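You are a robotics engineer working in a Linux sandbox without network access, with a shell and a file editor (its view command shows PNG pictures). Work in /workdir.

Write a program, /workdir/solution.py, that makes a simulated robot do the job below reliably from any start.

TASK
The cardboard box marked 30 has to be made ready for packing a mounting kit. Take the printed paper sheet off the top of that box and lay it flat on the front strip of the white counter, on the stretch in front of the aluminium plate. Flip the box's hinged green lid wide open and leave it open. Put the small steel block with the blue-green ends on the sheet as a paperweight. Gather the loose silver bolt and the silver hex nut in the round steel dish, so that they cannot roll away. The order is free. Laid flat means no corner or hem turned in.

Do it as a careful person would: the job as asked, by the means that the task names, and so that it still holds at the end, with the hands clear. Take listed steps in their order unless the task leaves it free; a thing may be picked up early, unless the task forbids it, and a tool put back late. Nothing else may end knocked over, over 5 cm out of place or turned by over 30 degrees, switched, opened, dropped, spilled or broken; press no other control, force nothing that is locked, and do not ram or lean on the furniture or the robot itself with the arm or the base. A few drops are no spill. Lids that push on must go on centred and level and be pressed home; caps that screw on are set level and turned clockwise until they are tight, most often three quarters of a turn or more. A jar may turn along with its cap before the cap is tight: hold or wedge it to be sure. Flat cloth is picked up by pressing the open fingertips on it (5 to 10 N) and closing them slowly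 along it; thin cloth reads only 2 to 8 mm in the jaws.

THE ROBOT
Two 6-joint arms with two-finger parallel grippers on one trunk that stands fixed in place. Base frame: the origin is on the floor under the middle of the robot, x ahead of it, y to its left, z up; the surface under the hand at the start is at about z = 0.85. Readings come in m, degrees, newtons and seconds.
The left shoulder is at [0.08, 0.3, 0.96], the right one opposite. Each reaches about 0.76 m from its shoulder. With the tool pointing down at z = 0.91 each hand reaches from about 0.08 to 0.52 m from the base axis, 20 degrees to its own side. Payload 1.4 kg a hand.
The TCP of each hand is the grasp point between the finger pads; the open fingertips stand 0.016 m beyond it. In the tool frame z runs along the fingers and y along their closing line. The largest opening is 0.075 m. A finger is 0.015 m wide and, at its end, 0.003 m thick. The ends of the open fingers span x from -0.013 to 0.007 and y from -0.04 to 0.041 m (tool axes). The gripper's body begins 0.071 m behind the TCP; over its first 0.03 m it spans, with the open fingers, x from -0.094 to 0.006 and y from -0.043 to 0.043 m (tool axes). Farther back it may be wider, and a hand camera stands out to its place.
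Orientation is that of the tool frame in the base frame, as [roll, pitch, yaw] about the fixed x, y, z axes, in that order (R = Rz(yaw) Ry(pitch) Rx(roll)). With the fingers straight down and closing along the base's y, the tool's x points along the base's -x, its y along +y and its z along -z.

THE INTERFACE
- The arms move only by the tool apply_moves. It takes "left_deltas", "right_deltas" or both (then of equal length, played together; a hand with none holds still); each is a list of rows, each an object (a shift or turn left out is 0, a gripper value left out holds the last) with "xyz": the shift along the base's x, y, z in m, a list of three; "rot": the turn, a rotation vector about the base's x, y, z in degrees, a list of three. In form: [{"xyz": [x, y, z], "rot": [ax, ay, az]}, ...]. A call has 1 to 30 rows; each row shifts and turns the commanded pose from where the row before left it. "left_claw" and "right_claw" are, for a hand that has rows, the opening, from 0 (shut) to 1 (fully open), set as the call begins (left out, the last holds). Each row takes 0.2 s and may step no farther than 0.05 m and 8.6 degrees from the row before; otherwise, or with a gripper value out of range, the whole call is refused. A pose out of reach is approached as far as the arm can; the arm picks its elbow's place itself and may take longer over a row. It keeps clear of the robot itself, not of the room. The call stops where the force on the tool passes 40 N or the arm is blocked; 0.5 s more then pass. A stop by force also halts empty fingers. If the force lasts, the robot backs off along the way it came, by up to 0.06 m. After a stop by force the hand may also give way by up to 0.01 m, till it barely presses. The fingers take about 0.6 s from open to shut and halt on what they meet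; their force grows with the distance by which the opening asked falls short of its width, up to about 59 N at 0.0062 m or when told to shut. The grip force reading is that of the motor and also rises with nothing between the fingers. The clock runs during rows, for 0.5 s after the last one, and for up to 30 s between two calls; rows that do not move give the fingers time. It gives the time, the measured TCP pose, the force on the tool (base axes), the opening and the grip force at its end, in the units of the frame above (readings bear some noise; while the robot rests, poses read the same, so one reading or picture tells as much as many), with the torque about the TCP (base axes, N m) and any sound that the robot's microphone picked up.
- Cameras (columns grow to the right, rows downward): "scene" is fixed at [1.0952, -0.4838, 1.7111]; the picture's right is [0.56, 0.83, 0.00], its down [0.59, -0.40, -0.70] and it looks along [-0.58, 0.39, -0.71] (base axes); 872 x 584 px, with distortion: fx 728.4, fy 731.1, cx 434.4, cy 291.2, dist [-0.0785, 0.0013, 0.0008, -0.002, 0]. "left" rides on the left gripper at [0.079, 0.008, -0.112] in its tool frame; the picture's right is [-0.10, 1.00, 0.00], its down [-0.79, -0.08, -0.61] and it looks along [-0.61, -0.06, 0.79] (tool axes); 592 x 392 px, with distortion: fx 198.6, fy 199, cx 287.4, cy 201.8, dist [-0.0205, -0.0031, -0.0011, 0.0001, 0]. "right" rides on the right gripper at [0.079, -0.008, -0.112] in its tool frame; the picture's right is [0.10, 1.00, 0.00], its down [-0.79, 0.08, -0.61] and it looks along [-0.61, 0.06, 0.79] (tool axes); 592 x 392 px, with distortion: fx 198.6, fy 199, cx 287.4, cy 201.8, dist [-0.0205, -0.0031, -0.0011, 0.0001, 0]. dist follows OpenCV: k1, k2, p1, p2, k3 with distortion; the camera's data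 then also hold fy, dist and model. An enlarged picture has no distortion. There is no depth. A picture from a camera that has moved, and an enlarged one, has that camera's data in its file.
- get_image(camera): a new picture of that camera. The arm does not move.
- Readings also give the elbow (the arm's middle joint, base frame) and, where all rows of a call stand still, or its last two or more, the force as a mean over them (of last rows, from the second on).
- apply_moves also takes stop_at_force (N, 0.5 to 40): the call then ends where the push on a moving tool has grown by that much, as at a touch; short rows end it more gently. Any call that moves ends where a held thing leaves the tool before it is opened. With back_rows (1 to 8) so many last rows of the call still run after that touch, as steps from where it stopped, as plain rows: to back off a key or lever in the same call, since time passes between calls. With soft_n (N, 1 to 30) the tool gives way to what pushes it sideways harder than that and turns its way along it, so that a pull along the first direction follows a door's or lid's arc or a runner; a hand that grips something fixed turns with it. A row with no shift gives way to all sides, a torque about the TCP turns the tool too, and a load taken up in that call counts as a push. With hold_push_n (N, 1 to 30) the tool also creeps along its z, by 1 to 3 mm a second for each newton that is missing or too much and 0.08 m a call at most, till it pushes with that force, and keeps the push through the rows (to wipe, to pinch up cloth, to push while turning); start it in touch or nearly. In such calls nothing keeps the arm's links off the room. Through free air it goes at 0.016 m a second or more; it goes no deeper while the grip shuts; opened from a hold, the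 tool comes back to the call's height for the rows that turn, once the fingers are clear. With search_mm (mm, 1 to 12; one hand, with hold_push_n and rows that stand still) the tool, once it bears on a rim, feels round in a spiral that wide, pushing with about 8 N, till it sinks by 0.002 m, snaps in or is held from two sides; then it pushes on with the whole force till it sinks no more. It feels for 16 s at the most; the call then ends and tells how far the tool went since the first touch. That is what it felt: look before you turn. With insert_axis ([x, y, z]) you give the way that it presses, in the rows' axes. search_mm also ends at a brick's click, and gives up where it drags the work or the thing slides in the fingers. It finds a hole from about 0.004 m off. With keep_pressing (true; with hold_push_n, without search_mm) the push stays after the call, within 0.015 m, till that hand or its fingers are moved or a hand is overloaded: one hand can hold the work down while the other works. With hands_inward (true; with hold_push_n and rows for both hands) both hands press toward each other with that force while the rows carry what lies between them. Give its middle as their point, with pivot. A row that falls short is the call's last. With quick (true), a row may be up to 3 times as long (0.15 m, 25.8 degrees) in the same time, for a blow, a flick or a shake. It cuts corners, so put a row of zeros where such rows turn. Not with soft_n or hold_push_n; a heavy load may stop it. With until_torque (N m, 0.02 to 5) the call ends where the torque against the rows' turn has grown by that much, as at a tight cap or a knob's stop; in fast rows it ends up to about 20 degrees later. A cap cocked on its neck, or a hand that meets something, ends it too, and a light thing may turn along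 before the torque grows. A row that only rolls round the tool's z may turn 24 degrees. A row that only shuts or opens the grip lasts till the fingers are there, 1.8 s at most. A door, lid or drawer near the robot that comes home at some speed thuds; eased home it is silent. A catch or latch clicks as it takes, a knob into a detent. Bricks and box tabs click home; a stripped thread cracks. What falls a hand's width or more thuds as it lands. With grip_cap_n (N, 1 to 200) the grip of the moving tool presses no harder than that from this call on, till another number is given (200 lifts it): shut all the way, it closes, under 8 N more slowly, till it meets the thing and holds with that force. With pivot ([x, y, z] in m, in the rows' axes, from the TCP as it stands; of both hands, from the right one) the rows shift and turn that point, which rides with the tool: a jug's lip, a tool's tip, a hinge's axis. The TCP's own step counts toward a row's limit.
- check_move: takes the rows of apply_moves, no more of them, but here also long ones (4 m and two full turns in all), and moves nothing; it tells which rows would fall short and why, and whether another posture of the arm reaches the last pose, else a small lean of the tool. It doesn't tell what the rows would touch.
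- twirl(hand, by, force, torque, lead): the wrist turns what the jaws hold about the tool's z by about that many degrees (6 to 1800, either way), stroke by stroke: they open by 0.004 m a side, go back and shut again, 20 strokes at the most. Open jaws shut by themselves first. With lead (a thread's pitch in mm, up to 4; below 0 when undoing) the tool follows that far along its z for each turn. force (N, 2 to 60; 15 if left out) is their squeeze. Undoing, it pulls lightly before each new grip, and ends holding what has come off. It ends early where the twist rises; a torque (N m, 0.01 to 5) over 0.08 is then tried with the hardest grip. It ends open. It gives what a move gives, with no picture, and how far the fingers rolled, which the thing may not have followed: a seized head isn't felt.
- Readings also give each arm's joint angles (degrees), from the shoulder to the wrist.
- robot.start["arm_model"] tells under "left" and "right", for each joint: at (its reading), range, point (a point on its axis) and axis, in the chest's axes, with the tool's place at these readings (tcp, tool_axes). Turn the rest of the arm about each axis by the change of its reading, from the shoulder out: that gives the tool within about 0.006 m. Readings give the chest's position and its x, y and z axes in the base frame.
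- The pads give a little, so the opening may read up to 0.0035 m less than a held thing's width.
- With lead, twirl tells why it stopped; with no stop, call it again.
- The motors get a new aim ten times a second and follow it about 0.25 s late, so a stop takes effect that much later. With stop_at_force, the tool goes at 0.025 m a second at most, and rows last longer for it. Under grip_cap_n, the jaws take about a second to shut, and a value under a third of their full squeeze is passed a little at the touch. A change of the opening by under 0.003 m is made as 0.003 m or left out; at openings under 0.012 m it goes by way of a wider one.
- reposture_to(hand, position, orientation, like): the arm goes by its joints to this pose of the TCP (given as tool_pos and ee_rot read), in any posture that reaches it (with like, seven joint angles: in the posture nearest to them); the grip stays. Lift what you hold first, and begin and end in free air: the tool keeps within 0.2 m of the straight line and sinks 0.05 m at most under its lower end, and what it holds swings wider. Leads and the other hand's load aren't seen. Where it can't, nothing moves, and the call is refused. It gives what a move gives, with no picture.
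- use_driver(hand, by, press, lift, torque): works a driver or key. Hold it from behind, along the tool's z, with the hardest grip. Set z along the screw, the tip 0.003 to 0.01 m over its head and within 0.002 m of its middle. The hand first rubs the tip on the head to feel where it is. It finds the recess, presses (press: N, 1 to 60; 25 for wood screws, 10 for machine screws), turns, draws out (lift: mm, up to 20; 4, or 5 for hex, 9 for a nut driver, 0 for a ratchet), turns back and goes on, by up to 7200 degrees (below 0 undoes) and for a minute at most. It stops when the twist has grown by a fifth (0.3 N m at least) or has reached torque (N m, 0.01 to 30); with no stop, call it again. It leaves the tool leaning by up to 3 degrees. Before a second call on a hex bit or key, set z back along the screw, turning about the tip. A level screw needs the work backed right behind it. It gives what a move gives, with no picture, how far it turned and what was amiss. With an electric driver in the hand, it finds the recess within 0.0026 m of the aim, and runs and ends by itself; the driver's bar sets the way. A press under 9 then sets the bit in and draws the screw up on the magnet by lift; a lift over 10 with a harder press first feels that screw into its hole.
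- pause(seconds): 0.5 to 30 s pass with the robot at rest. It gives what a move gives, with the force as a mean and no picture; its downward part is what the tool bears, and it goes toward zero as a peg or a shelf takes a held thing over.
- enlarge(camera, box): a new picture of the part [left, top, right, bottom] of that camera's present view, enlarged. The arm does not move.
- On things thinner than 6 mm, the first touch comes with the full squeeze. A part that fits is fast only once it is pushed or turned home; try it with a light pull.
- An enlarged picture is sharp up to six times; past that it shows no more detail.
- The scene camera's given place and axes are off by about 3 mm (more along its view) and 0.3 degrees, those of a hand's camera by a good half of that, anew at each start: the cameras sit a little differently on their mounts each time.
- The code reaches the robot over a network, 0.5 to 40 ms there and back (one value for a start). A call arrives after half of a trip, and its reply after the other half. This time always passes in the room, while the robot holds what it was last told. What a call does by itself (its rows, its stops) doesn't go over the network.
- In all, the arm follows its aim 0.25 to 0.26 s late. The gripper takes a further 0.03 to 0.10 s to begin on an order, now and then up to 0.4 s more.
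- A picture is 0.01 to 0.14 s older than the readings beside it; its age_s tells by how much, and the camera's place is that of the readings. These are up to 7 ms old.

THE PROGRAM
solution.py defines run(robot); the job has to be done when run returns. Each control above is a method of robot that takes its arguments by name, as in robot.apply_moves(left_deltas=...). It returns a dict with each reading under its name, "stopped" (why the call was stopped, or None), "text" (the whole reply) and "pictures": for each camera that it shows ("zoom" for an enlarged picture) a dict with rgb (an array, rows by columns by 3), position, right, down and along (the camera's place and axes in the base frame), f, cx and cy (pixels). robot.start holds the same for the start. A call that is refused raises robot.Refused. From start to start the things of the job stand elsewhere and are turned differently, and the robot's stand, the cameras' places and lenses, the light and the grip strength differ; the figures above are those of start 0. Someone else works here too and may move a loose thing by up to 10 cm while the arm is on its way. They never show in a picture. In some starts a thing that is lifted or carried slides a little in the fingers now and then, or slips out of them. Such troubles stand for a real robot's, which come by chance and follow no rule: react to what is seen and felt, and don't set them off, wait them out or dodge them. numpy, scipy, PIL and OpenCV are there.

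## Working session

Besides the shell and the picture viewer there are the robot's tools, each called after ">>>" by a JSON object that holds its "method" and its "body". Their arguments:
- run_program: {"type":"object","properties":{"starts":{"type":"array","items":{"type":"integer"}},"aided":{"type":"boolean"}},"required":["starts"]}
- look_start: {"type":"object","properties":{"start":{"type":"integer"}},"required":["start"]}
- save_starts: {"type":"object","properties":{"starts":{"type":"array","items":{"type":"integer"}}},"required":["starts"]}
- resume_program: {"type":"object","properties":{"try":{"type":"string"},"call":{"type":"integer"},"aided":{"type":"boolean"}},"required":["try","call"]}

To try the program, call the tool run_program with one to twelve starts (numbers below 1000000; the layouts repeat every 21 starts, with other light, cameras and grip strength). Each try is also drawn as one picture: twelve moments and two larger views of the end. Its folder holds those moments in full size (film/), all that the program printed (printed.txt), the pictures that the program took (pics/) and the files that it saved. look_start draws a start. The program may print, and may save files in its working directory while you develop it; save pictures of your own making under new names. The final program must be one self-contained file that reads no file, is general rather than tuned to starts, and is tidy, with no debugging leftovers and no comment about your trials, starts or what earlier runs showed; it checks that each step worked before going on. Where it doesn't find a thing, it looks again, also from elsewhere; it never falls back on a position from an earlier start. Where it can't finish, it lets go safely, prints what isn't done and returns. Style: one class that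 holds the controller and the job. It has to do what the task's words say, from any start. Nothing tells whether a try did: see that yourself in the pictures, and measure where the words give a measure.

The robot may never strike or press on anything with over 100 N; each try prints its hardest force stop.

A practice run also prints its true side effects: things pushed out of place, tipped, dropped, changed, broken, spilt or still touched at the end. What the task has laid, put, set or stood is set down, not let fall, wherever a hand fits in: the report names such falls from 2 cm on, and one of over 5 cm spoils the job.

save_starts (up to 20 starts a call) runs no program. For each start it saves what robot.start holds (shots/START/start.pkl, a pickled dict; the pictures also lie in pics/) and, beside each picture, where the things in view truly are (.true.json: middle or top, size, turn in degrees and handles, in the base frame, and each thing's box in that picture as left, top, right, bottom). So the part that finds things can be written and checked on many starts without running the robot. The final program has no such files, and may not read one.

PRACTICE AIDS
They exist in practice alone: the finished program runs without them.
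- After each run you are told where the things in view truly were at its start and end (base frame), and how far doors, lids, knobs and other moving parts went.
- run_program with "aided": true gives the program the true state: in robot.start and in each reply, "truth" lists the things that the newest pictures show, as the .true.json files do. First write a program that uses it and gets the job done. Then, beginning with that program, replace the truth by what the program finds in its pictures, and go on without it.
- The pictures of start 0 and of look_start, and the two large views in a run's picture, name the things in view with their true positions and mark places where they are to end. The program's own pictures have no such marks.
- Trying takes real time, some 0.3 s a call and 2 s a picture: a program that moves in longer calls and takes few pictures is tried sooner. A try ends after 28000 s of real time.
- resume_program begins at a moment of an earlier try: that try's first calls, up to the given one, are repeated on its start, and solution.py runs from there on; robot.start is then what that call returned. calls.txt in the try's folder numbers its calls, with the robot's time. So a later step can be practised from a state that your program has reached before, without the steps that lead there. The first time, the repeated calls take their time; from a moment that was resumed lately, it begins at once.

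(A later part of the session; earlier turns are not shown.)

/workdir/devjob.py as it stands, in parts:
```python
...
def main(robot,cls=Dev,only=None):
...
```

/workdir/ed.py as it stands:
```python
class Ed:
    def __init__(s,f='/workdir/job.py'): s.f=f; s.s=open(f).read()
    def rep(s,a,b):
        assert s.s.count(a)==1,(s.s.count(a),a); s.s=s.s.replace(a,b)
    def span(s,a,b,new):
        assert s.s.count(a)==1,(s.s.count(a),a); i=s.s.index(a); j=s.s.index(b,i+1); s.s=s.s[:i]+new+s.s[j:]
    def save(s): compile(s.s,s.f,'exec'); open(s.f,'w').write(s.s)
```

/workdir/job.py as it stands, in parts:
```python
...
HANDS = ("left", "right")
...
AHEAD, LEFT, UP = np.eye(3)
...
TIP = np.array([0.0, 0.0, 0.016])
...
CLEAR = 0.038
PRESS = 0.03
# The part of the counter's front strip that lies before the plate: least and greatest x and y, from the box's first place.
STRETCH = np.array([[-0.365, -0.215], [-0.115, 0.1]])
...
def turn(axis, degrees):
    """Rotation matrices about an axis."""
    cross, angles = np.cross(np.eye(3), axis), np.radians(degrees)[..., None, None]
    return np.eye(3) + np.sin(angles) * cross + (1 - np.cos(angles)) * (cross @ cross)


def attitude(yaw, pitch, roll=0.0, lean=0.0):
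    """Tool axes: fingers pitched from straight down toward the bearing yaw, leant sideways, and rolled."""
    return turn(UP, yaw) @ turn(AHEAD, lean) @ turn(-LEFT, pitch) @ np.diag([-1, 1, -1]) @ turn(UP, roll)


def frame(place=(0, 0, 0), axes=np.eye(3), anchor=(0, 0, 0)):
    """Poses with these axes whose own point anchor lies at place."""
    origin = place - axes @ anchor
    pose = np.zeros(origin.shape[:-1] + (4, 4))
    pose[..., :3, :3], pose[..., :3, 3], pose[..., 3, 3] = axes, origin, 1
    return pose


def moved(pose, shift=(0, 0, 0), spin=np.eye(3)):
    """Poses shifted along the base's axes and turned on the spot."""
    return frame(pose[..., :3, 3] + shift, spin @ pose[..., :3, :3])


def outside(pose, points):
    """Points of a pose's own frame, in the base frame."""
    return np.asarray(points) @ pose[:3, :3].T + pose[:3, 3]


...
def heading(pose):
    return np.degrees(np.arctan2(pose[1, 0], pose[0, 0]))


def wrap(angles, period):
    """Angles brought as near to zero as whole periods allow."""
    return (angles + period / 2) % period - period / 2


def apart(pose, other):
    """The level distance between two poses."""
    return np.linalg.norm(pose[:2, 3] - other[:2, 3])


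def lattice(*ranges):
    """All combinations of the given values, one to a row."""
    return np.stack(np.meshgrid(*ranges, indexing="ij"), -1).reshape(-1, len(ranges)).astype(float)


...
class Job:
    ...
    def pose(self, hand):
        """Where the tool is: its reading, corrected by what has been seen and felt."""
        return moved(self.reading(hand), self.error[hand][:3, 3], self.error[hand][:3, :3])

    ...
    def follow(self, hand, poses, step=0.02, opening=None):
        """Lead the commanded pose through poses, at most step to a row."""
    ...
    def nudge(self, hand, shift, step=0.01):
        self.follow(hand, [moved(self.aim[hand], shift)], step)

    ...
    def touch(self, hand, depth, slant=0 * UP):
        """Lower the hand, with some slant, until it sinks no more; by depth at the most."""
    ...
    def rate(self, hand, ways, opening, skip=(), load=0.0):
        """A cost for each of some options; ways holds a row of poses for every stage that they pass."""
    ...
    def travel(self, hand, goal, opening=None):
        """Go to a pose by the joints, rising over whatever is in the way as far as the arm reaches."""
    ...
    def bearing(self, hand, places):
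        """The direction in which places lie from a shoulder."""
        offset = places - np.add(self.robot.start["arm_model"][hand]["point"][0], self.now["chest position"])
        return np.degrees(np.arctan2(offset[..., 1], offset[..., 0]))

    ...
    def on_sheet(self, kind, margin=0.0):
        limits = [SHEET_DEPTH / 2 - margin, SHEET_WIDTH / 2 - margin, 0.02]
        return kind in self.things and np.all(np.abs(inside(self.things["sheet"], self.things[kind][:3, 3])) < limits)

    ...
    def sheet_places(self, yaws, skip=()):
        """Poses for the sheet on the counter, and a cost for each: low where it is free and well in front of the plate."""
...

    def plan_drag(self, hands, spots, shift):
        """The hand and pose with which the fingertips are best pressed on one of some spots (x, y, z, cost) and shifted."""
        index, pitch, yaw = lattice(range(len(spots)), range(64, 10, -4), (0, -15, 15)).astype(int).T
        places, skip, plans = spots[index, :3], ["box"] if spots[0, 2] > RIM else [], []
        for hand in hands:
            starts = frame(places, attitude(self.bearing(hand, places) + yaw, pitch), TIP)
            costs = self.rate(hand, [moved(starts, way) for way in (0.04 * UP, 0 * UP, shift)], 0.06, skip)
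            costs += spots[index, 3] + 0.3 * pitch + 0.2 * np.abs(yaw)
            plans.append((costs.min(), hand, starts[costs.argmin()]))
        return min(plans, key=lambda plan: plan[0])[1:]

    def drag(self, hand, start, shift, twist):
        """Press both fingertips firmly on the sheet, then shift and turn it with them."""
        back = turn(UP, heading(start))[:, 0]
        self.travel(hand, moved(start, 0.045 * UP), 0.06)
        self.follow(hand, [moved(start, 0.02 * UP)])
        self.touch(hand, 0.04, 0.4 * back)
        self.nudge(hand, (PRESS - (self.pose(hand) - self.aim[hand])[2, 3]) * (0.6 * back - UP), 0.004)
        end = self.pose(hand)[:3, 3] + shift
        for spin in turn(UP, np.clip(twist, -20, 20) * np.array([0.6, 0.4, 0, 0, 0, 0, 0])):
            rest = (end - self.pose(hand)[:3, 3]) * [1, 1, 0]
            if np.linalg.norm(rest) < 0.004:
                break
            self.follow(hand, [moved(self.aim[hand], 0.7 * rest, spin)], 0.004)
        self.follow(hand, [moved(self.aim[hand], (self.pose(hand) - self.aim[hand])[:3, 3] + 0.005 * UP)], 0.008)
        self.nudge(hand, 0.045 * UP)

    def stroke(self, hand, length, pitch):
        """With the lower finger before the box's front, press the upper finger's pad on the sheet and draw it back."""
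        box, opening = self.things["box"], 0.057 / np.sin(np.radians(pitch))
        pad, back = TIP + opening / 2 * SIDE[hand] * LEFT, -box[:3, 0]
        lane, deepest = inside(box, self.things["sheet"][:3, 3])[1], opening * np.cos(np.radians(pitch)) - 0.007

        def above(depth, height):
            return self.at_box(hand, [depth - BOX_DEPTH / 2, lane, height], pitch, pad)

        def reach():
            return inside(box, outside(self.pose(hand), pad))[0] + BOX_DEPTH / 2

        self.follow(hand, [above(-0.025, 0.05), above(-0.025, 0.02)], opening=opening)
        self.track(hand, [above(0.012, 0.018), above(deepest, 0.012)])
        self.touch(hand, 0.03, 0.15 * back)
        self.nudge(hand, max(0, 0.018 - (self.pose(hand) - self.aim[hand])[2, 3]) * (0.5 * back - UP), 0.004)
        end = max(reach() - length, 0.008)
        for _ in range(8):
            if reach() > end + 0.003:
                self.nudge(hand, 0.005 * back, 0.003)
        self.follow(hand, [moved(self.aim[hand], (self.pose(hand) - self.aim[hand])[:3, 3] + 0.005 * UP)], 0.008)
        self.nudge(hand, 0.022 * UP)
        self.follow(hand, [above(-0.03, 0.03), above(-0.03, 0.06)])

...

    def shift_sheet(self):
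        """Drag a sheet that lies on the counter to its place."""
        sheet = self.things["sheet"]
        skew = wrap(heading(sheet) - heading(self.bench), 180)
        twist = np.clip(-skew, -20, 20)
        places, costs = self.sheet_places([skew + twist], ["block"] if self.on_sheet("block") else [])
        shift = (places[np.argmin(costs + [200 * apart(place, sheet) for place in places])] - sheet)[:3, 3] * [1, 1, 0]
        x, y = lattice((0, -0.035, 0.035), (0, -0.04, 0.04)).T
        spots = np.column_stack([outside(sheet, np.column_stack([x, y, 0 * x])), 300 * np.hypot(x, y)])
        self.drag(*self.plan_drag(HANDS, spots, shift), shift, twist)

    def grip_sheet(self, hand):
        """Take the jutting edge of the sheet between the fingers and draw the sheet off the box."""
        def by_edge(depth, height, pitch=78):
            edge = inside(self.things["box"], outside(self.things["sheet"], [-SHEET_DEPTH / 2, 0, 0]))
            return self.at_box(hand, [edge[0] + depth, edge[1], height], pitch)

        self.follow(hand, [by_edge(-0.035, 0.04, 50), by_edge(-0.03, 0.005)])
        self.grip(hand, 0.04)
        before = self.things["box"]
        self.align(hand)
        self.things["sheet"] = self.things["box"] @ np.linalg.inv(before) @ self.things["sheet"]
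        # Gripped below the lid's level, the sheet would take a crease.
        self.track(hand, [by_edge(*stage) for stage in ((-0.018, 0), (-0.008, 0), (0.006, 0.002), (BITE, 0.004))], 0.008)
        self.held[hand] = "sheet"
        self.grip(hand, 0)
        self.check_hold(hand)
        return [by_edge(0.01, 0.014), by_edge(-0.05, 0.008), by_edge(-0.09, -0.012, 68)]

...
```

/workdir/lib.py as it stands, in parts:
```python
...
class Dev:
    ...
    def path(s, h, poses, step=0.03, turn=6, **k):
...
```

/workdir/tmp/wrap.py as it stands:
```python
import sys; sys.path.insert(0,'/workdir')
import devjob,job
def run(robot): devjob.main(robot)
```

```bash
cd /workdir; cat > solution.py <<'E'
import sys; sys.path.insert(0,'/workdir')
import devjob,job,exp2
exp2.Exp.plan=[(12,0.06,0.018,-0.03,0),(12,0.06,0.03,0.03,0),(25,0.06,0.018,-0.03,0),(12,0.0,0.018,0,0.03),(40,0.06,0.018,0,-0.03),(12,0.06,0.012,0,0.03)]
def run(robot): devjob.main(robot,exp2.Exp)
E
```

```text
(no output)
```

>>> {"method": "resume_program", "body": {"try": "031_start14", "call": 150, "aided": true}}

```text
start 14: the program ran to its end; ended at 282 s after 110 calls; force stops 0; side effects: none; picture: runs/034_start14/film.png
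truly, at the start (base frame, m): printed paper sheet middle [0.645, 0.045, 0.918], its own corners [[0.591, 0.128, 0.918], [0.592, -0.037, 0.92], [0.699, -0.037, 0.918], [0.698, 0.128, 0.919]], 100% lying open; counter front strip top [0.405, 0.07, 0.85], turned -90.0 degrees; white cardboard box lid middle [0.641, 0.045, 0.916], turned to -0.0 degrees (shut 0.0, open 165.0); small sample block middle [0.49, 0.172, 0.859], turned 48.0 degrees; bolt middle [0.481, -0.162, 0.859], turned 76.0 degrees; parts dish top [0.467, -0.303, 0.864], turned -165.0 degrees; nut middle [0.449, -0.091, 0.854], turned -60.0 degrees; steel parts dish middle [0.467, -0.303, 0.871], turned -165.0 degrees; dark laptop ctrl key middle [0.668, 0.31, 0.868], slid to -0.0 (shut 0.0, open 0.002); dark laptop left key middle [0.669, 0.292, 0.868], slid to -0.0 (shut 0.0, open 0.002); dark laptop alt key middle [0.668, 0.327, 0.868], slid to -0.0 (shut 0.0, open 0.002); dark laptop up key middle [0.67, 0.274, 0.868], slid to -0.0 (shut 0.0, open 0.002); dark laptop down key middle [0.67, 0.256, 0.868], slid to -0.0 (shut 0.0, open 0.002); dark laptop right key middle [0.671, 0.238, 0.868], slid to -0.0 (shut 0.0, open 0.002); dark laptop space key middle [0.665, 0.388, 0.868], slid to -0.0 (shut 0.0, open 0.002); dark laptop slash key middle [0.687, 0.306, 0.868], slid to -0.0 (shut 0.0, open 0.002)
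truly, at the end (base frame, m): printed paper sheet middle [0.422, 0.008, 0.85], its own corners [[0.373, 0.093, 0.85], [0.364, -0.072, 0.852], [0.471, -0.077, 0.85], [0.48, 0.087, 0.851]], 100% lying open; counter front strip top [0.405, 0.07, 0.85], turned -90.0 degrees; white cardboard box lid middle [0.641, 0.045, 0.916], turned to -0.0 degrees (shut 0.0, open 165.0); small sample block middle [0.49, 0.172, 0.859], turned 48.0 degrees; bolt middle [0.466, -0.309, 0.873], turned 53.0 degrees; parts dish top [0.467, -0.303, 0.864], turned -165.0 degrees; nut middle [0.446, -0.274, 0.868], turned -96.0 degrees; white cardboard box middle [0.646, 0.045, 0.886], turned -90.0 degrees; steel parts dish middle [0.467, -0.303, 0.871], turned -165.0 degrees; suction tool middle [0.67, -0.192, 1.026], turned 87.0 degrees; dark laptop right key middle [0.671, 0.238, 0.868], slid to -0.0 (shut 0.0, open 0.002); dark laptop down key middle [0.67, 0.256, 0.868], slid to -0.0 (shut 0.0, open 0.002); dark laptop end key middle [0.69, 0.239, 0.868], slid to -0.0 (shut 0.0, open 0.002); dark laptop up key middle [0.67, 0.274, 0.868], slid to -0.0 (shut 0.0, open 0.002); dark laptop pgdn key middle [0.708, 0.239, 0.868], slid to -0.0 (shut 0.0, open 0.002); dark laptop shift key middle [0.688, 0.272, 0.868], slid to -0.0 (shut 0.0, open 0.002)
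truly, parts that move: white cardboard box lid turns from 0 (shut) to 165 (open) degrees: -0 at the start, -0 to -0 on the way, -0 at the end; dark laptop ctrl key slides from 0 (shut) to 2 (open) mm: -0 at the start, -0 to -0 on the way, -0 at the end; dark laptop left key slides from 0 (shut) to 2 (open) mm: -0 at the start, -0 to -0 on the way, -0 at the end; dark laptop alt key slides from 0 (shut) to 2 (open) mm: -0 at the start, -0 to -0 on the way, -0 at the end; dark laptop up key slides from 0 (shut) to 2 (open) mm: -0 at the start, -0 to -0 on the way, -0 at the end; dark laptop down key slides from 0 (shut) to 2 (open) mm: -0 at the start, -0 to -0 on the way, -0 at the end; dark laptop right key slides from 0 (shut) to 2 (open) mm: -0 at the start, -0 to -0 on the way, -0 at the end; dark laptop space key slides from 0 (shut) to 2 (open) mm: -0 at the start, -0 to -0 on the way, -0 at the end
#26 DRAG 12 0.06 0.018 F [ 5. -4.  8.] hand [-15 -7 1] sheet [1 -1 0 0] [-14 -7 270 0] [-4 2 -270 0] top [852]
#42 DRAG 12 0.06 0.03 F [ 2. -1. 12.] hand [25 -4 0] sheet [1 0 0 0] [22 -7 -1 0] [1 0 0 0] top [852]
#59 DRAG 25 0.06 0.018 F [ 2. -1.  7.] hand [-20 -5 0] sheet [7 -6 0 0] [-18 -5 1 0] [-6 5 -1 0] top [852]
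#76 DRAG 12 0.0 0.018 F [ 2. -3.  8.] hand [5 15 0] sheet [0 0 0 0] [5 12 -0 0] [-3 6 0 0] top [852]
#92 DRAG 40 0.06 0.018 F [0. 1. 5.] hand [3 -28 0] sheet [7 -6 -0 0] [4 -27 1 0] [-3 3 -1 0] top [852]
#109 DRAG 12 0.06 0.012 F [ 5. -4.  6.] hand [6 21 0] sheet [0 0 0 0] [6 19 -1 0] [-4 4 -0 0] top [852]
```

```bash
cd /workdir; cp tmp/wrap.py solution.py; PYTHONPATH=. python3 - <<'E'
from ed import Ed
e=Ed()
e.rep('PRESS = 0.03\n','')
e.span('    def plan_drag(self','    def stroke(self','''    def press(self, hand, depth, back):
        """Lower the hand on to what is under it, and lean on that a little; back is the way toward the robot."""
        self.touch(hand, depth, 0.15 * back)
        self.nudge(hand, max(0, 0.018 - (self.pose(hand) - self.aim[hand])[2, 3]) * (0.5 * back - UP), 0.004)

    def ease_off(self, hand, height):
        """Take the pressure off without sliding, and rise."""
        self.nudge(hand, (self.pose(hand) - self.aim[hand])[:3, 3] + 0.005 * UP, 0.008)
        self.nudge(hand, height * UP)

''')
e.rep('''        self.touch(hand, 0.03, 0.15 * back)
        self.nudge(hand, max(0, 0.018 - (self.pose(hand) - self.aim[hand])[2, 3]) * (0.5 * back - UP), 0.004)
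        end = max''','''        self.press(hand, 0.03, back)
        end = max''')
e.rep('''        self.follow(hand, [moved(self.aim[hand], (self.pose(hand) - self.aim[hand])[:3, 3] + 0.005 * UP)], 0.008)
        self.nudge(hand, 0.022 * UP)
''','''        self.ease_off(hand, 0.022)
''')
e.span('    def shift_sheet(self','    def grip_sheet(','''    def shift_sheet(self):
        """Drag a sheet that lies on the counter to its place, with both fingertips pressed on it."""
        sheet = self.things["sheet"]
        skew = wrap(heading(sheet) - heading(self.bench), 180)
        twist = np.clip(-skew, -25, 25)
        places, costs = self.sheet_places([skew + twist], ["block"] if self.on_sheet("block") else [])
        shift = (places[np.argmin(costs + [200 * apart(place, sheet) for place in places])] - sheet)[:3, 3] * [1, 1, 0]
        x, y, pitch, yaw = lattice((0, -0.035, 0.035), (0, -0.04, 0.04), range(12, 56, 6), (0, -15, 15)).T
        spots, plans = outside(sheet, np.column_stack([x, y, 0 * x])), []
        for hand in HANDS:
            starts = frame(spots, attitude(self.bearing(hand, spots) + yaw, pitch), TIP)
            costs = self.rate(hand, [moved(starts, 0.05 * UP), starts, moved(starts, shift, turn(UP, twist))], 0.06)
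            costs += 300 * np.hypot(x, y) + 0.3 * pitch + 0.2 * np.abs(yaw)
            plans.append((costs.min(), hand, starts[costs.argmin()]))
        cost, hand, start = min(plans, key=lambda plan: plan[0])
        if cost == np.inf:
            raise RuntimeError("the sheet lies out of reach")
        self.travel(hand, moved(start, 0.05 * UP), 0.06)
        self.follow(hand, [moved(start, 0.02 * UP)])
        self.press(hand, 0.05, turn(UP, heading(start))[:, 0])
        end = self.pose(hand)[:3, 3] + shift
        for spin in turn(UP, twist * np.array([0.7, 0.3, 0])):
            self.follow(hand, [moved(self.aim[hand], (end - self.pose(hand)[:3, 3]) * [0.9, 0.9, 0], spin)], 0.005)
        self.ease_off(hand, 0.04)

''')
e.save()
E
python3 -c "import job"
```

```text
(no output)
```

>>> {"method": "run_program", "body": {"starts": [24,25,28,30,32,36], "aided": true}}

```text
start 24: the program ran to its end; ended at 298 s after 230 calls; force stops 0; side effects: none; picture: runs/035_start24/film.png
truly, at the start (base frame, m): printed paper sheet middle [0.645, 0.045, 0.918], its own corners [[0.591, 0.128, 0.918], [0.592, -0.037, 0.92], [0.699, -0.037, 0.918], [0.698, 0.128, 0.919]], 100% lying open; counter front strip top [0.405, 0.07, 0.85], turned -90.0 degrees; white cardboard box lid middle [0.641, 0.045, 0.916], turned to -0.0 degrees (shut 0.0, open 165.0); small sample block middle [0.378, 0.216, 0.859], turned -42.0 degrees; bolt middle [0.521, -0.194, 0.859], turned 98.0 degrees; parts dish top [0.355, -0.207, 0.864], turned -71.0 degrees; nut middle [0.536, 0.037, 0.854], turned 74.0 degrees; steel parts dish middle [0.355, -0.207, 0.871], turned -71.0 degrees; grey laptop network plug middle [0.595, -0.527, 0.862], turned 1.0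 degrees; suction tool middle [0.67, -0.192, 1.026], turned 87.0 degrees; dark laptop ctrl key middle [0.668, 0.31, 0.868], slid to -0.0 (shut 0.0, open 0.002); dark laptop alt key middle [0.668, 0.327, 0.868], slid to -0.0 (shut 0.0, open 0.002); dark laptop left key middle [0.669, 0.292, 0.868], slid to -0.0 (shut 0.0, open 0.002); dark laptop up key middle [0.67, 0.274, 0.868], slid to -0.0 (shut 0.0, open 0.002); dark laptop down key middle [0.67, 0.256, 0.868], slid to -0.0 (shut 0.0, open 0.002); dark laptop right key middle [0.671, 0.238, 0.868], slid to -0.0 (shut 0.0, open 0.002)
truly, at the end (base frame, m): printed paper sheet middle [0.426, 0.012, 0.85], its own corners [[0.369, 0.092, 0.85], [0.377, -0.073, 0.852], [0.484, -0.068, 0.85], [0.476, 0.097, 0.851]], 100% lying open; counter front strip top [0.405, 0.07, 0.85], turned -90.0 degrees; white cardboard box lid middle [0.767, 0.046, 0.934], turned to 165.0 degrees (shut 0.0, open 165.0); small sample block middle [0.425, 0.001, 0.86], turned -65.0 degrees; bolt middle [0.356, -0.204, 0.873], turned 104.0 degrees; parts dish top [0.355, -0.207, 0.864], turned -71.0 degrees; nut middle [0.401, -0.194, 0.868], turned 73.0 degrees; steel parts dish middle [0.355, -0.207, 0.871], turned -71.0 degrees; grey laptop network plug middle [0.595, -0.527, 0.862], turned 1.0 degrees; demo flyer middle [0.385, -0.73, 0.85], its own corners [[0.3, -0.827, 0.85], [0.448, -0.842, 0.85], [0.47, -0.633, 0.85], [0.322, -0.618, 0.85]], 100% lying open; grey laptop ctrl key middle [0.622, -0.562, 0.873], slid to -0.0 (shut 0.0, open 0.002); dark laptop space key middle [0.665, 0.388, 0.868], slid to -0.0 (shut 0.0, open 0.002); dark laptop alt key middle [0.668, 0.327, 0.868], slid to -0.0 (shut 0.0, open 0.002); dark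 laptop ctrl key middle [0.668, 0.31, 0.868], slid to -0.0 (shut 0.0, open 0.002); dark laptop alt key middle [0.663, 0.448, 0.868], slid to -0.0 (shut 0.0, open 0.002); suction tool middle [0.67, -0.192, 1.026], turned 87.0 degrees
truly, parts that move: white cardboard box lid turns from 0 (shut) to 165 (open) degrees: -0 at the start, -0 to 165 on the way, 165 at the end; dark laptop ctrl key slides from 0 (shut) to 2 (open) mm: -0 at the start, -0 to -0 on the way, -0 at the end; dark laptop alt key slides from 0 (shut) to 2 (open) mm: -0 at the start, -0 to -0 on the way, -0 at the end; dark laptop left key slides from 0 (shut) to 2 (open) mm: -0 at the start, -0 to -0 on the way, -0 at the end; dark laptop up key slides from 0 (shut) to 2 (open) mm: -0 at the start, -0 to -0 on the way, -0 at the end; dark laptop down key slides from 0 (shut) to 2 (open) mm: -0 at the start, -0 to -0 on the way, -0 at the end; dark laptop right key slides from 0 (shut) to 2 (open) mm: -0 at the start, -0 to -0 on the way, -0 at the end; grey laptop ctrl key slides from 0 (shut) to 2 (open) mm: -0 at the start, -0 to -0 on the way, -0 at the end
#230 The job is done.

start 25: the program ran to its end; ended at 302 s after 234 calls; force stops 0; side effects: none; picture: runs/035_start25/film.png
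truly, at the start (base frame, m): printed paper sheet middle [0.695, 0.145, 0.918], its own corners [[0.641, 0.228, 0.918], [0.642, 0.063, 0.92], [0.749, 0.063, 0.918], [0.748, 0.228, 0.919]], 100% lying open; counter front strip top [0.455, 0.17, 0.85], turned -90.0 degrees; white cardboard box lid middle [0.691, 0.145, 0.916], turned to -0.0 degrees (shut 0.0, open 165.0); small sample block middle [0.56, 0.416, 0.859], turned -39.0 degrees; bolt middle [0.582, -0.058, 0.859], turned 21.0 degrees; parts dish top [0.411, -0.057, 0.864], turned -135.0 degrees; nut middle [0.437, 0.114, 0.854], turned -60.0 degrees; steel parts dish middle [0.411, -0.057, 0.871], turned -135.0 degrees; grey laptop network plug middle [0.645, -0.427, 0.862], turned 1.0 degrees; grey laptop ctrl key middle [0.672, -0.462, 0.873], slid to -0.0 (shut 0.0, open 0.002); dark laptop right key middle [0.721, 0.338, 0.868], slid to -0.0 (shut 0.0, open 0.002); dark laptop down key middle [0.72, 0.356, 0.868], slid to -0.0 (shut 0.0, open 0.002); grey laptop fn key middle [0.672, -0.482, 0.873], slid to -0.0 (shut 0.0, open 0.002); dark laptop up key middle [0.72, 0.374, 0.868], slid to -0.0 (shut 0.0, open 0.002); demo flyer middle [0.435, -0.63, 0.85], its own corners [[0.35, -0.727, 0.85], [0.498, -0.742, 0.85], [0.52, -0.533, 0.85], [0.372, -0.518, 0.85]], 100% lying open; dark laptop left key middle [0.719, 0.392, 0.868], slid to -0.0 (shut 0.0, open 0.002)
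truly, at the end (base frame, m): printed paper sheet middle [0.473, 0.125, 0.85], its own corners [[0.415, 0.205, 0.85], [0.424, 0.04, 0.852], [0.531, 0.046, 0.85], [0.522, 0.211, 0.851]], 100% lying open; counter front strip top [0.455, 0.17, 0.85], turned -90.0 degrees; white cardboard box lid middle [0.821, 0.146, 0.94], turned to 159.8 degrees (shut 0.0, open 165.0); small sample block middle [0.473, 0.13, 0.86], turned -70.0 degrees; bolt middle [0.411, -0.058, 0.873], turned 42.0 degrees; parts dish top [0.411, -0.057, 0.864], turned -135.0 degrees; nut middle [0.389, -0.031, 0.868], turned -71.0 degrees; demo flyer middle [0.435, -0.63, 0.85], its own corners [[0.35, -0.727, 0.85], [0.498, -0.742, 0.85], [0.52, -0.533, 0.85], [0.372, -0.518, 0.85]], 100% lying open; steel parts dish middle [0.411, -0.057, 0.871], turned -135.0 degrees; grey laptop network plug middle [0.645, -0.427, 0.862], turned 1.0 degrees; grey laptop ctrl key middle [0.672, -0.462, 0.873], slid to -0.0 (shut 0.0, open 0.002); grey laptop fn key middle [0.672, -0.482, 0.873], slid to -0.0 (shut 0.0, open 0.002)
truly, parts that move: white cardboard box lid turns from 0 (shut) to 165 (open) degrees: -0 at the start, -0 to 159.8 on the way, 159.8 at the end; grey laptop ctrl key slides from 0 (shut) to 2 (open) mm: -0 at the start, -0 to -0 on the way, -0 at the end; dark laptop right key slides from 0 (shut) to 2 (open) mm: -0 at the start, -0 to -0 on the way, -0 at the end; dark laptop down key slides from 0 (shut) to 2 (open) mm: -0 at the start, -0 to -0 on the way, -0 at the end; grey laptop fn key slides from 0 (shut) to 2 (open) mm: -0 at the start, -0 to -0 on the way, -0 at the end; dark laptop up key slides from 0 (shut) to 2 (open) mm: -0 at the start, -0 to -0 on the way, -0 at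 the end; dark laptop left key slides from 0 (shut) to 2 (open) mm: -0 at the start, -0 to -0 on the way, -0 at the end; grey laptop shift key slides from 0 (shut) to 2 (open) mm: -0 at the start, -0 to -0 on the way, -0 at the end
#234 The job is done.

start 28: the program ran to its end; ended at 299 s after 234 calls; force stops 0; side effects: none; picture: runs/035_start28/film.png
truly, at the start (base frame, m): printed paper sheet middle [0.645, 0.045, 0.918], its own corners [[0.591, 0.128, 0.918], [0.592, -0.037, 0.92], [0.699, -0.037, 0.918], [0.698, 0.128, 0.919]], 100% lying open; counter front strip top [0.405, 0.07, 0.85], turned -90.0 degrees; white cardboard box lid middle [0.641, 0.045, 0.916], turned to -0.0 degrees (shut 0.0, open 165.0); small sample block middle [0.402, 0.396, 0.859], turned -55.0 degrees; bolt middle [0.507, -0.149, 0.859], turned -157.0 degrees; parts dish top [0.352, -0.192, 0.864], turned -112.0 degrees; nut middle [0.531, -0.082, 0.854], turned -131.0 degrees; steel parts dish middle [0.352, -0.192, 0.871], turned -112.0 degrees; suction tool middle [0.67, -0.192, 1.026], turned 87.0 degrees; grey laptop network plug middle [0.595, -0.527, 0.862], turned 1.0 degrees; dark laptop ctrl key middle [0.668, 0.31, 0.868], slid to -0.0 (shut 0.0, open 0.002); dark laptop alt key middle [0.668, 0.327, 0.868], slid to -0.0 (shut 0.0, open 0.002); dark laptop left key middle [0.669, 0.292, 0.868], slid to -0.0 (shut 0.0, open 0.002); dark laptop up key middle [0.67, 0.274, 0.868], slid to -0.0 (shut 0.0, open 0.002); dark laptop down key middle [0.67, 0.256, 0.868], slid to -0.0 (shut 0.0, open 0.002); dark laptop space key middle [0.665, 0.388, 0.868], slid to -0.0 (shut 0.0, open 0.002)
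truly, at the end (base frame, m): printed paper sheet middle [0.413, 0.01, 0.85], its own corners [[0.355, 0.089, 0.85], [0.365, -0.076, 0.852], [0.471, -0.07, 0.85], [0.462, 0.095, 0.851]], 100% lying open; counter front strip top [0.405, 0.07, 0.85], turned -90.0 degrees; white cardboard box lid middle [0.763, 0.046, 0.949], turned to 150.1 degrees (shut 0.0, open 165.0); small sample block middle [0.421, 0.007, 0.86], turned -112.0 degrees; bolt middle [0.363, -0.19, 0.873], turned -156.0 degrees; parts dish top [0.352, -0.192, 0.864], turned -113.0 degrees; nut middle [0.342, -0.166, 0.868], turned -145.0 degrees; steel parts dish middle [0.352, -0.192, 0.871], turned -113.0 degrees; grey laptop network plug middle [0.595, -0.527, 0.862], turned 1.0 degrees; dark laptop space key middle [0.665, 0.388, 0.868], slid to -0.0 (shut 0.0, open 0.002); demo flyer middle [0.385, -0.73, 0.85], its own corners [[0.3, -0.827, 0.85], [0.448, -0.842, 0.85], [0.47, -0.633, 0.85], [0.322, -0.618, 0.85]], 100% lying open; suction tool middle [0.67, -0.192, 1.026], turned 87.0 degrees; dark laptop alt key middle [0.668, 0.327, 0.868], slid to -0.0 (shut 0.0, open 0.002); dark laptop ctrl key middle [0.668, 0.31, 0.868], slid to -0.0 (shut 0.0, open 0.002); grey laptop ctrl key middle [0.622, -0.562, 0.873], slid to -0.0 (shut 0.0, open 0.002); dark laptop left key middle [0.669, 0.292, 0.868], slid to -0.0 (shut 0.0, open 0.002)
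truly, parts that move: white cardboard box lid turns from 0 (shut) to 165 (open) degrees: -0 at the start, -0 to 150.1 on the way, 150.1 at the end; dark laptop ctrl key slides from 0 (shut) to 2 (open) mm: -0 at the start, -0 to -0 on the way, -0 at the end; dark laptop alt key slides from 0 (shut) to 2 (open) mm: -0 at the start, -0 to -0 on the way, -0 at the end; dark laptop left key slides from 0 (shut) to 2 (open) mm: -0 at the start, -0 to -0 on the way, -0 at the end; dark laptop up key slides from 0 (shut) to 2 (open) mm: -0 at the start, -0 to -0 on the way, -0 at the end; dark laptop down key slides from 0 (shut) to 2 (open) mm: -0 at the start, -0 to -0 on the way, -0 at the end; dark laptop space key slides from 0 (shut) to 2 (open) mm: -0 at the start, -0 to -0 on the way, -0 at the end; grey laptop ctrl key slides from 0 (shut) to 2 (open) mm: -0 at the start, -0 to -0 on the way, -0 at the end
#234 The job is done.

start 30: the program ran to its end; ended at 340 s after 272 calls; force stops 0; side effects: none; picture: runs/035_start30/film.png
truly, at the start (base frame, m): printed paper sheet middle [0.695, -0.105, 0.918], its own corners [[0.641, -0.022, 0.918], [0.642, -0.187, 0.92], [0.749, -0.187, 0.918], [0.748, -0.022, 0.919]], 100% lying open; counter front strip top [0.455, -0.08, 0.85], turned -90.0 degrees; white cardboard box lid middle [0.691, -0.105, 0.916], turned to -0.0 degrees (shut 0.0, open 165.0); small sample block middle [0.376, 0.193, 0.859], turned -26.0 degrees; bolt middle [0.472, -0.295, 0.859], turned -50.0 degrees; parts dish top [0.463, -0.477, 0.864], turned -113.0 degrees; nut middle [0.513, -0.231, 0.854], turned -127.0 degrees; steel parts dish middle [0.463, -0.477, 0.871], turned -113.0 degrees; dark laptop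 menu key middle [0.712, 0.316, 0.868], slid to -0.0 (shut 0.0, open 0.002); dark laptop alt key middle [0.713, 0.298, 0.868], slid to -0.0 (shut 0.0, open 0.002); dark laptop fn key middle [0.712, 0.334, 0.868], slid to -0.0 (shut 0.0, open 0.002); dark laptop ctrl key middle [0.711, 0.354, 0.868], slid to -0.0 (shut 0.0, open 0.002); dark laptop network plug middle [0.705, 0.394, 0.86], turned 2.0 degrees; dark laptop space key middle [0.715, 0.238, 0.868], slid to -0.0 (shut 0.0, open 0.002); dark laptop Z key middle [0.731, 0.317, 0.868], slid to -0.0 (shut 0.0, open 0.002); dark laptop X key middle [0.732, 0.299, 0.868], slid to -0.0 (shut 0.0, open 0.002)
truly, at the end (base frame, m): printed paper sheet middle [0.471, -0.139, 0.85], its own corners [[0.415, -0.059, 0.85], [0.42, -0.223, 0.852], [0.527, -0.22, 0.85], [0.522, -0.055, 0.851]], 100% lying open; counter front strip top [0.455, -0.08, 0.85], turned -90.0 degrees; white cardboard box lid middle [0.82, -0.106, 0.935], turned to 165.0 degrees (shut 0.0, open 165.0); small sample block middle [0.478, -0.12, 0.86], turned -50.0 degrees; bolt middle [0.465, -0.473, 0.873], turned -97.0 degrees; parts dish top [0.463, -0.477, 0.864], turned -113.0 degrees; nut middle [0.437, -0.478, 0.868], turned -160.0 degrees; steel parts dish middle [0.463, -0.477, 0.871], turned -113.0 degrees; suction tool middle [0.72, -0.342, 1.026], turned 87.0 degrees
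truly, parts that move: white cardboard box lid turns from 0 (shut) to 165 (open) degrees: -0 at the start, -0 to 165 on the way, 165 at the end; dark laptop menu key slides from 0 (shut) to 2 (open) mm: -0 at the start, -0 to -0 on the way, -0 at the end; dark laptop alt key slides from 0 (shut) to 2 (open) mm: -0 at the start, -0 to -0 on the way, -0 at the end; dark laptop fn key slides from 0 (shut) to 2 (open) mm: -0 at the start, -0 to -0 on the way, -0 at the end; dark laptop ctrl key slides from 0 (shut) to 2 (open) mm: -0 at the start, -0 to -0 on the way, -0 at the end; dark laptop space key slides from 0 (shut) to 2 (open) mm: -0 at the start, -0 to -0 on the way, -0 at the end; dark laptop Z key slides from 0 (shut) to 2 (open) mm: -0 at the start, -0 to -0 on the way, -0 at the end; dark laptop X key slides from 0 (shut) to 2 (open) mm: -0 at the start, -0 to -0 on the way, -0 at the end
#189 Starting a step afresh: the block has been moved.
#203 Starting a step afresh: the block has been moved.
#217 Starting a step afresh: the block has been moved.
#272 The job is done.

start 32: the program ran to its end; ended at 291 s after 229 calls; force stops 0; side effects: none; picture: runs/035_start32/film.png
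truly, at the start (base frame, m): printed paper sheet middle [0.695, 0.145, 0.918], its own corners [[0.641, 0.228, 0.918], [0.642, 0.063, 0.92], [0.749, 0.063, 0.918], [0.748, 0.228, 0.919]], 100% lying open; counter front strip top [0.455, 0.17, 0.85], turned -90.0 degrees; white cardboard box lid middle [0.691, 0.145, 0.916], turned to -0.0 degrees (shut 0.0, open 165.0); small sample block middle [0.481, 0.452, 0.859], turned 160.0 degrees; bolt middle [0.502, -0.062, 0.859], turned 106.0 degrees; parts dish top [0.445, -0.226, 0.864], turned -109.0 degrees; nut middle [0.431, 0.033, 0.854], turned -128.0 degrees; steel parts dish middle [0.445, -0.226, 0.871], turned -109.0 degrees; dark laptop right key middle [0.721, 0.338, 0.868], slid to -0.0 (shut 0.0, open 0.002); dark laptop down key middle [0.72, 0.356, 0.868], slid to -0.0 (shut 0.0, open 0.002); dark laptop up key middle [0.72, 0.374, 0.868], slid to -0.0 (shut 0.0, open 0.002); dark laptop left key middle [0.719, 0.392, 0.868], slid to -0.0 (shut 0.0, open 0.002); white cardboard box middle [0.696, 0.145, 0.886], turned -90.0 degrees; dark laptop ctrl key middle [0.718, 0.41, 0.868], slid to -0.0 (shut 0.0, open 0.002); dark laptop alt key middle [0.718, 0.427, 0.868], slid to -0.0 (shut 0.0, open 0.002); dark laptop end key middle [0.74, 0.339, 0.868], slid to -0.0 (shut 0.0, open 0.002)
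truly, at the end (base frame, m): printed paper sheet middle [0.475, 0.114, 0.85], its own corners [[0.419, 0.195, 0.85], [0.425, 0.03, 0.852], [0.532, 0.034, 0.85], [0.526, 0.198, 0.851]], 100% lying open; counter front strip top [0.455, 0.17, 0.85], turned -90.0 degrees; white cardboard box lid middle [0.804, 0.146, 0.956], turned to 141.3 degrees (shut 0.0, open 165.0); small sample block middle [0.472, 0.115, 0.86], turned 92.0 degrees; bolt middle [0.447, -0.228, 0.873], turned 87.0 degrees; parts dish top [0.445, -0.226, 0.864], turned -109.0 degrees; nut middle [0.421, -0.23, 0.868], turned -167.0 degrees; steel parts dish middle [0.445, -0.226, 0.871], turned -109.0 degrees; demo flyer middle [0.435, -0.63, 0.85], its own corners [[0.35, -0.727, 0.85], [0.498, -0.742, 0.85], [0.52, -0.533, 0.85], [0.372, -0.518, 0.85]], 100% lying open; grey laptop network plug middle [0.645, -0.427, 0.862], turned 1.0 degrees; grey laptop ctrl key middle [0.672, -0.462, 0.873], slid to -0.0 (shut 0.0, open 0.002); grey laptop fn key middle [0.672, -0.482, 0.873], slid to -0.0 (shut 0.0, open 0.002)
truly, parts that move: white cardboard box lid turns from 0 (shut) to 165 (open) degrees: -0 at the start, -0 to 141.3 on the way, 141.3 at the end; dark laptop right key slides from 0 (shut) to 2 (open) mm: -0 at the start, -0 to -0 on the way, -0 at the end; dark laptop down key slides from 0 (shut) to 2 (open) mm: -0 at the start, -0 to -0 on the way, -0 at the end; dark laptop up key slides from 0 (shut) to 2 (open) mm: -0 at the start, -0 to -0 on the way, -0 at the end; dark laptop left key slides from 0 (shut) to 2 (open) mm: -0 at the start, -0 to -0 on the way, -0 at the end; dark laptop ctrl key slides from 0 (shut) to 2 (open) mm: -0 at the start, -0 to -0 on the way, -0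 at the end; dark laptop alt key slides from 0 (shut) to 2 (open) mm: -0 at the start, -0 to -0 on the way, -0 at the end; dark laptop end key slides from 0 (shut) to 2 (open) mm: -0 at the start, -0 to -0 on the way, -0 at the end
#229 The job is done.

start 36: the program ran to its end; ended at 509 s after 404 calls; force stops 0; side effects: none; picture: runs/035_start36/film.png
truly, at the start (base frame, m): printed paper sheet middle [0.645, 0.045, 0.918], its own corners [[0.591, 0.128, 0.918], [0.592, -0.037, 0.92], [0.699, -0.037, 0.918], [0.698, 0.128, 0.919]], 100% lying open; counter front strip top [0.405, 0.07, 0.85], turned -90.0 degrees; white cardboard box lid middle [0.641, 0.045, 0.916], turned to -0.0 degrees (shut 0.0, open 165.0); small sample block middle [0.502, 0.347, 0.859], turned 76.0 degrees; bolt middle [0.421, -0.118, 0.859], turned -152.0 degrees; parts dish top [0.383, -0.31, 0.864], turned -10.0 degrees; nut middle [0.493, 0.009, 0.854], turned 148.0 degrees; steel parts dish middle [0.383, -0.31, 0.871], turned -10.0 degrees; grey laptop network plug middle [0.595, -0.527, 0.862], turned 1.0 degrees; suction tool middle [0.67, -0.192, 1.026], turned 87.0 degrees; dark laptop ctrl key middle [0.668, 0.31, 0.868], slid to -0.0 (shut 0.0, open 0.002); dark laptop alt key middle [0.668, 0.327, 0.868], slid to -0.0 (shut 0.0, open 0.002); dark laptop left key middle [0.669, 0.292, 0.868], slid to -0.0 (shut 0.0, open 0.002); dark laptop up key middle [0.67, 0.274, 0.868], slid to -0.0 (shut 0.0, open 0.002); dark laptop down key middle [0.67, 0.256, 0.868], slid to -0.0 (shut 0.0, open 0.002); dark laptop right key middle [0.671, 0.238, 0.868], slid to -0.0 (shut 0.0, open 0.002)
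truly, at the end (base frame, m): printed paper sheet middle [0.429, 0.009, 0.85], its own corners [[0.372, 0.088, 0.85], [0.38, -0.076, 0.852], [0.487, -0.071, 0.85], [0.479, 0.094, 0.851]], 100% lying open; counter front strip top [0.405, 0.07, 0.85], turned -90.0 degrees; white cardboard box lid middle [0.768, 0.047, 0.934], turned to 165.0 degrees (shut 0.0, open 165.0); small sample block middle [0.472, 0.345, 0.859], turned 88.0 degrees; bolt middle [0.379, -0.308, 0.873], turned 178.0 degrees; parts dish top [0.383, -0.31, 0.864], turned -10.0 degrees; nut middle [0.398, -0.333, 0.868], turned 81.0 degrees; steel parts dish middle [0.383, -0.31, 0.871], turned -10.0 degrees; grey laptop network plug middle [0.595, -0.527, 0.862], turned 1.0 degrees; demo flyer middle [0.385, -0.73, 0.85], its own corners [[0.3, -0.827, 0.85], [0.448, -0.842, 0.85], [0.47, -0.633, 0.85], [0.322, -0.618, 0.85]], 100% lying open; dark laptop space key middle [0.665, 0.388, 0.868], slid to -0.0 (shut 0.0, open 0.002); suction tool middle [0.67, -0.192, 1.026], turned 87.0 degrees; dark laptop alt key middle [0.668, 0.327, 0.868], slid to -0.0 (shut 0.0, open 0.002); grey laptop ctrl key middle [0.622, -0.562, 0.873], slid to -0.0 (shut 0.0, open 0.002); dark laptop alt key middle [0.663, 0.448, 0.868], slid to -0.0 (shut 0.0, open 0.002); dark laptop ctrl key middle [0.668, 0.31, 0.868], slid to -0.0 (shut 0.0, open 0.002)
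truly, parts that move: white cardboard box lid turns from 0 (shut) to 165 (open) degrees: -0 at the start, -0 to 165 on the way, 165 at the end; dark laptop ctrl key slides from 0 (shut) to 2 (open) mm: -0 at the start, -0 to -0 on the way, -0 at the end; dark laptop alt key slides from 0 (shut) to 2 (open) mm: -0 at the start, -0 to -0 on the way, -0 at the end; dark laptop left key slides from 0 (shut) to 2 (open) mm: -0 at the start, -0 to -0 on the way, -0 at the end; dark laptop up key slides from 0 (shut) to 2 (open) mm: -0 at the start, -0 to -0 on the way, -0 at the end; dark laptop down key slides from 0 (shut) to 2 (open) mm: -0 at the start, -0 to -0 on the way, -0 at the end; dark laptop right key slides from 0 (shut) to 2 (open) mm: -0 at the start, -0 to -0 on the way, -0 at the end; grey laptop ctrl key slides from 0 (shut) to 2 (open) mm: -0 at the start, -0 to -0 on the way, -0 at the end
#206 Starting a step afresh: the place for the block is out of reach.
#240 Starting a step afresh: the place for the block is out of reach.
#275 Starting a step afresh: the place for the block is out of reach.
#310 Starting a step afresh: the place for the block is out of reach.
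#327 STEP weight_sheet False t=416 real=790
#350 Starting a step afresh: the place for the block is out of reach.
#383 Starting a step afresh: the place for the block is out of reach.
#399 STEP weight_sheet False t=504 real=937
#404 STEP weight_sheet False t=504 real=951
#404 Not done: the block is not on the sheet.
```

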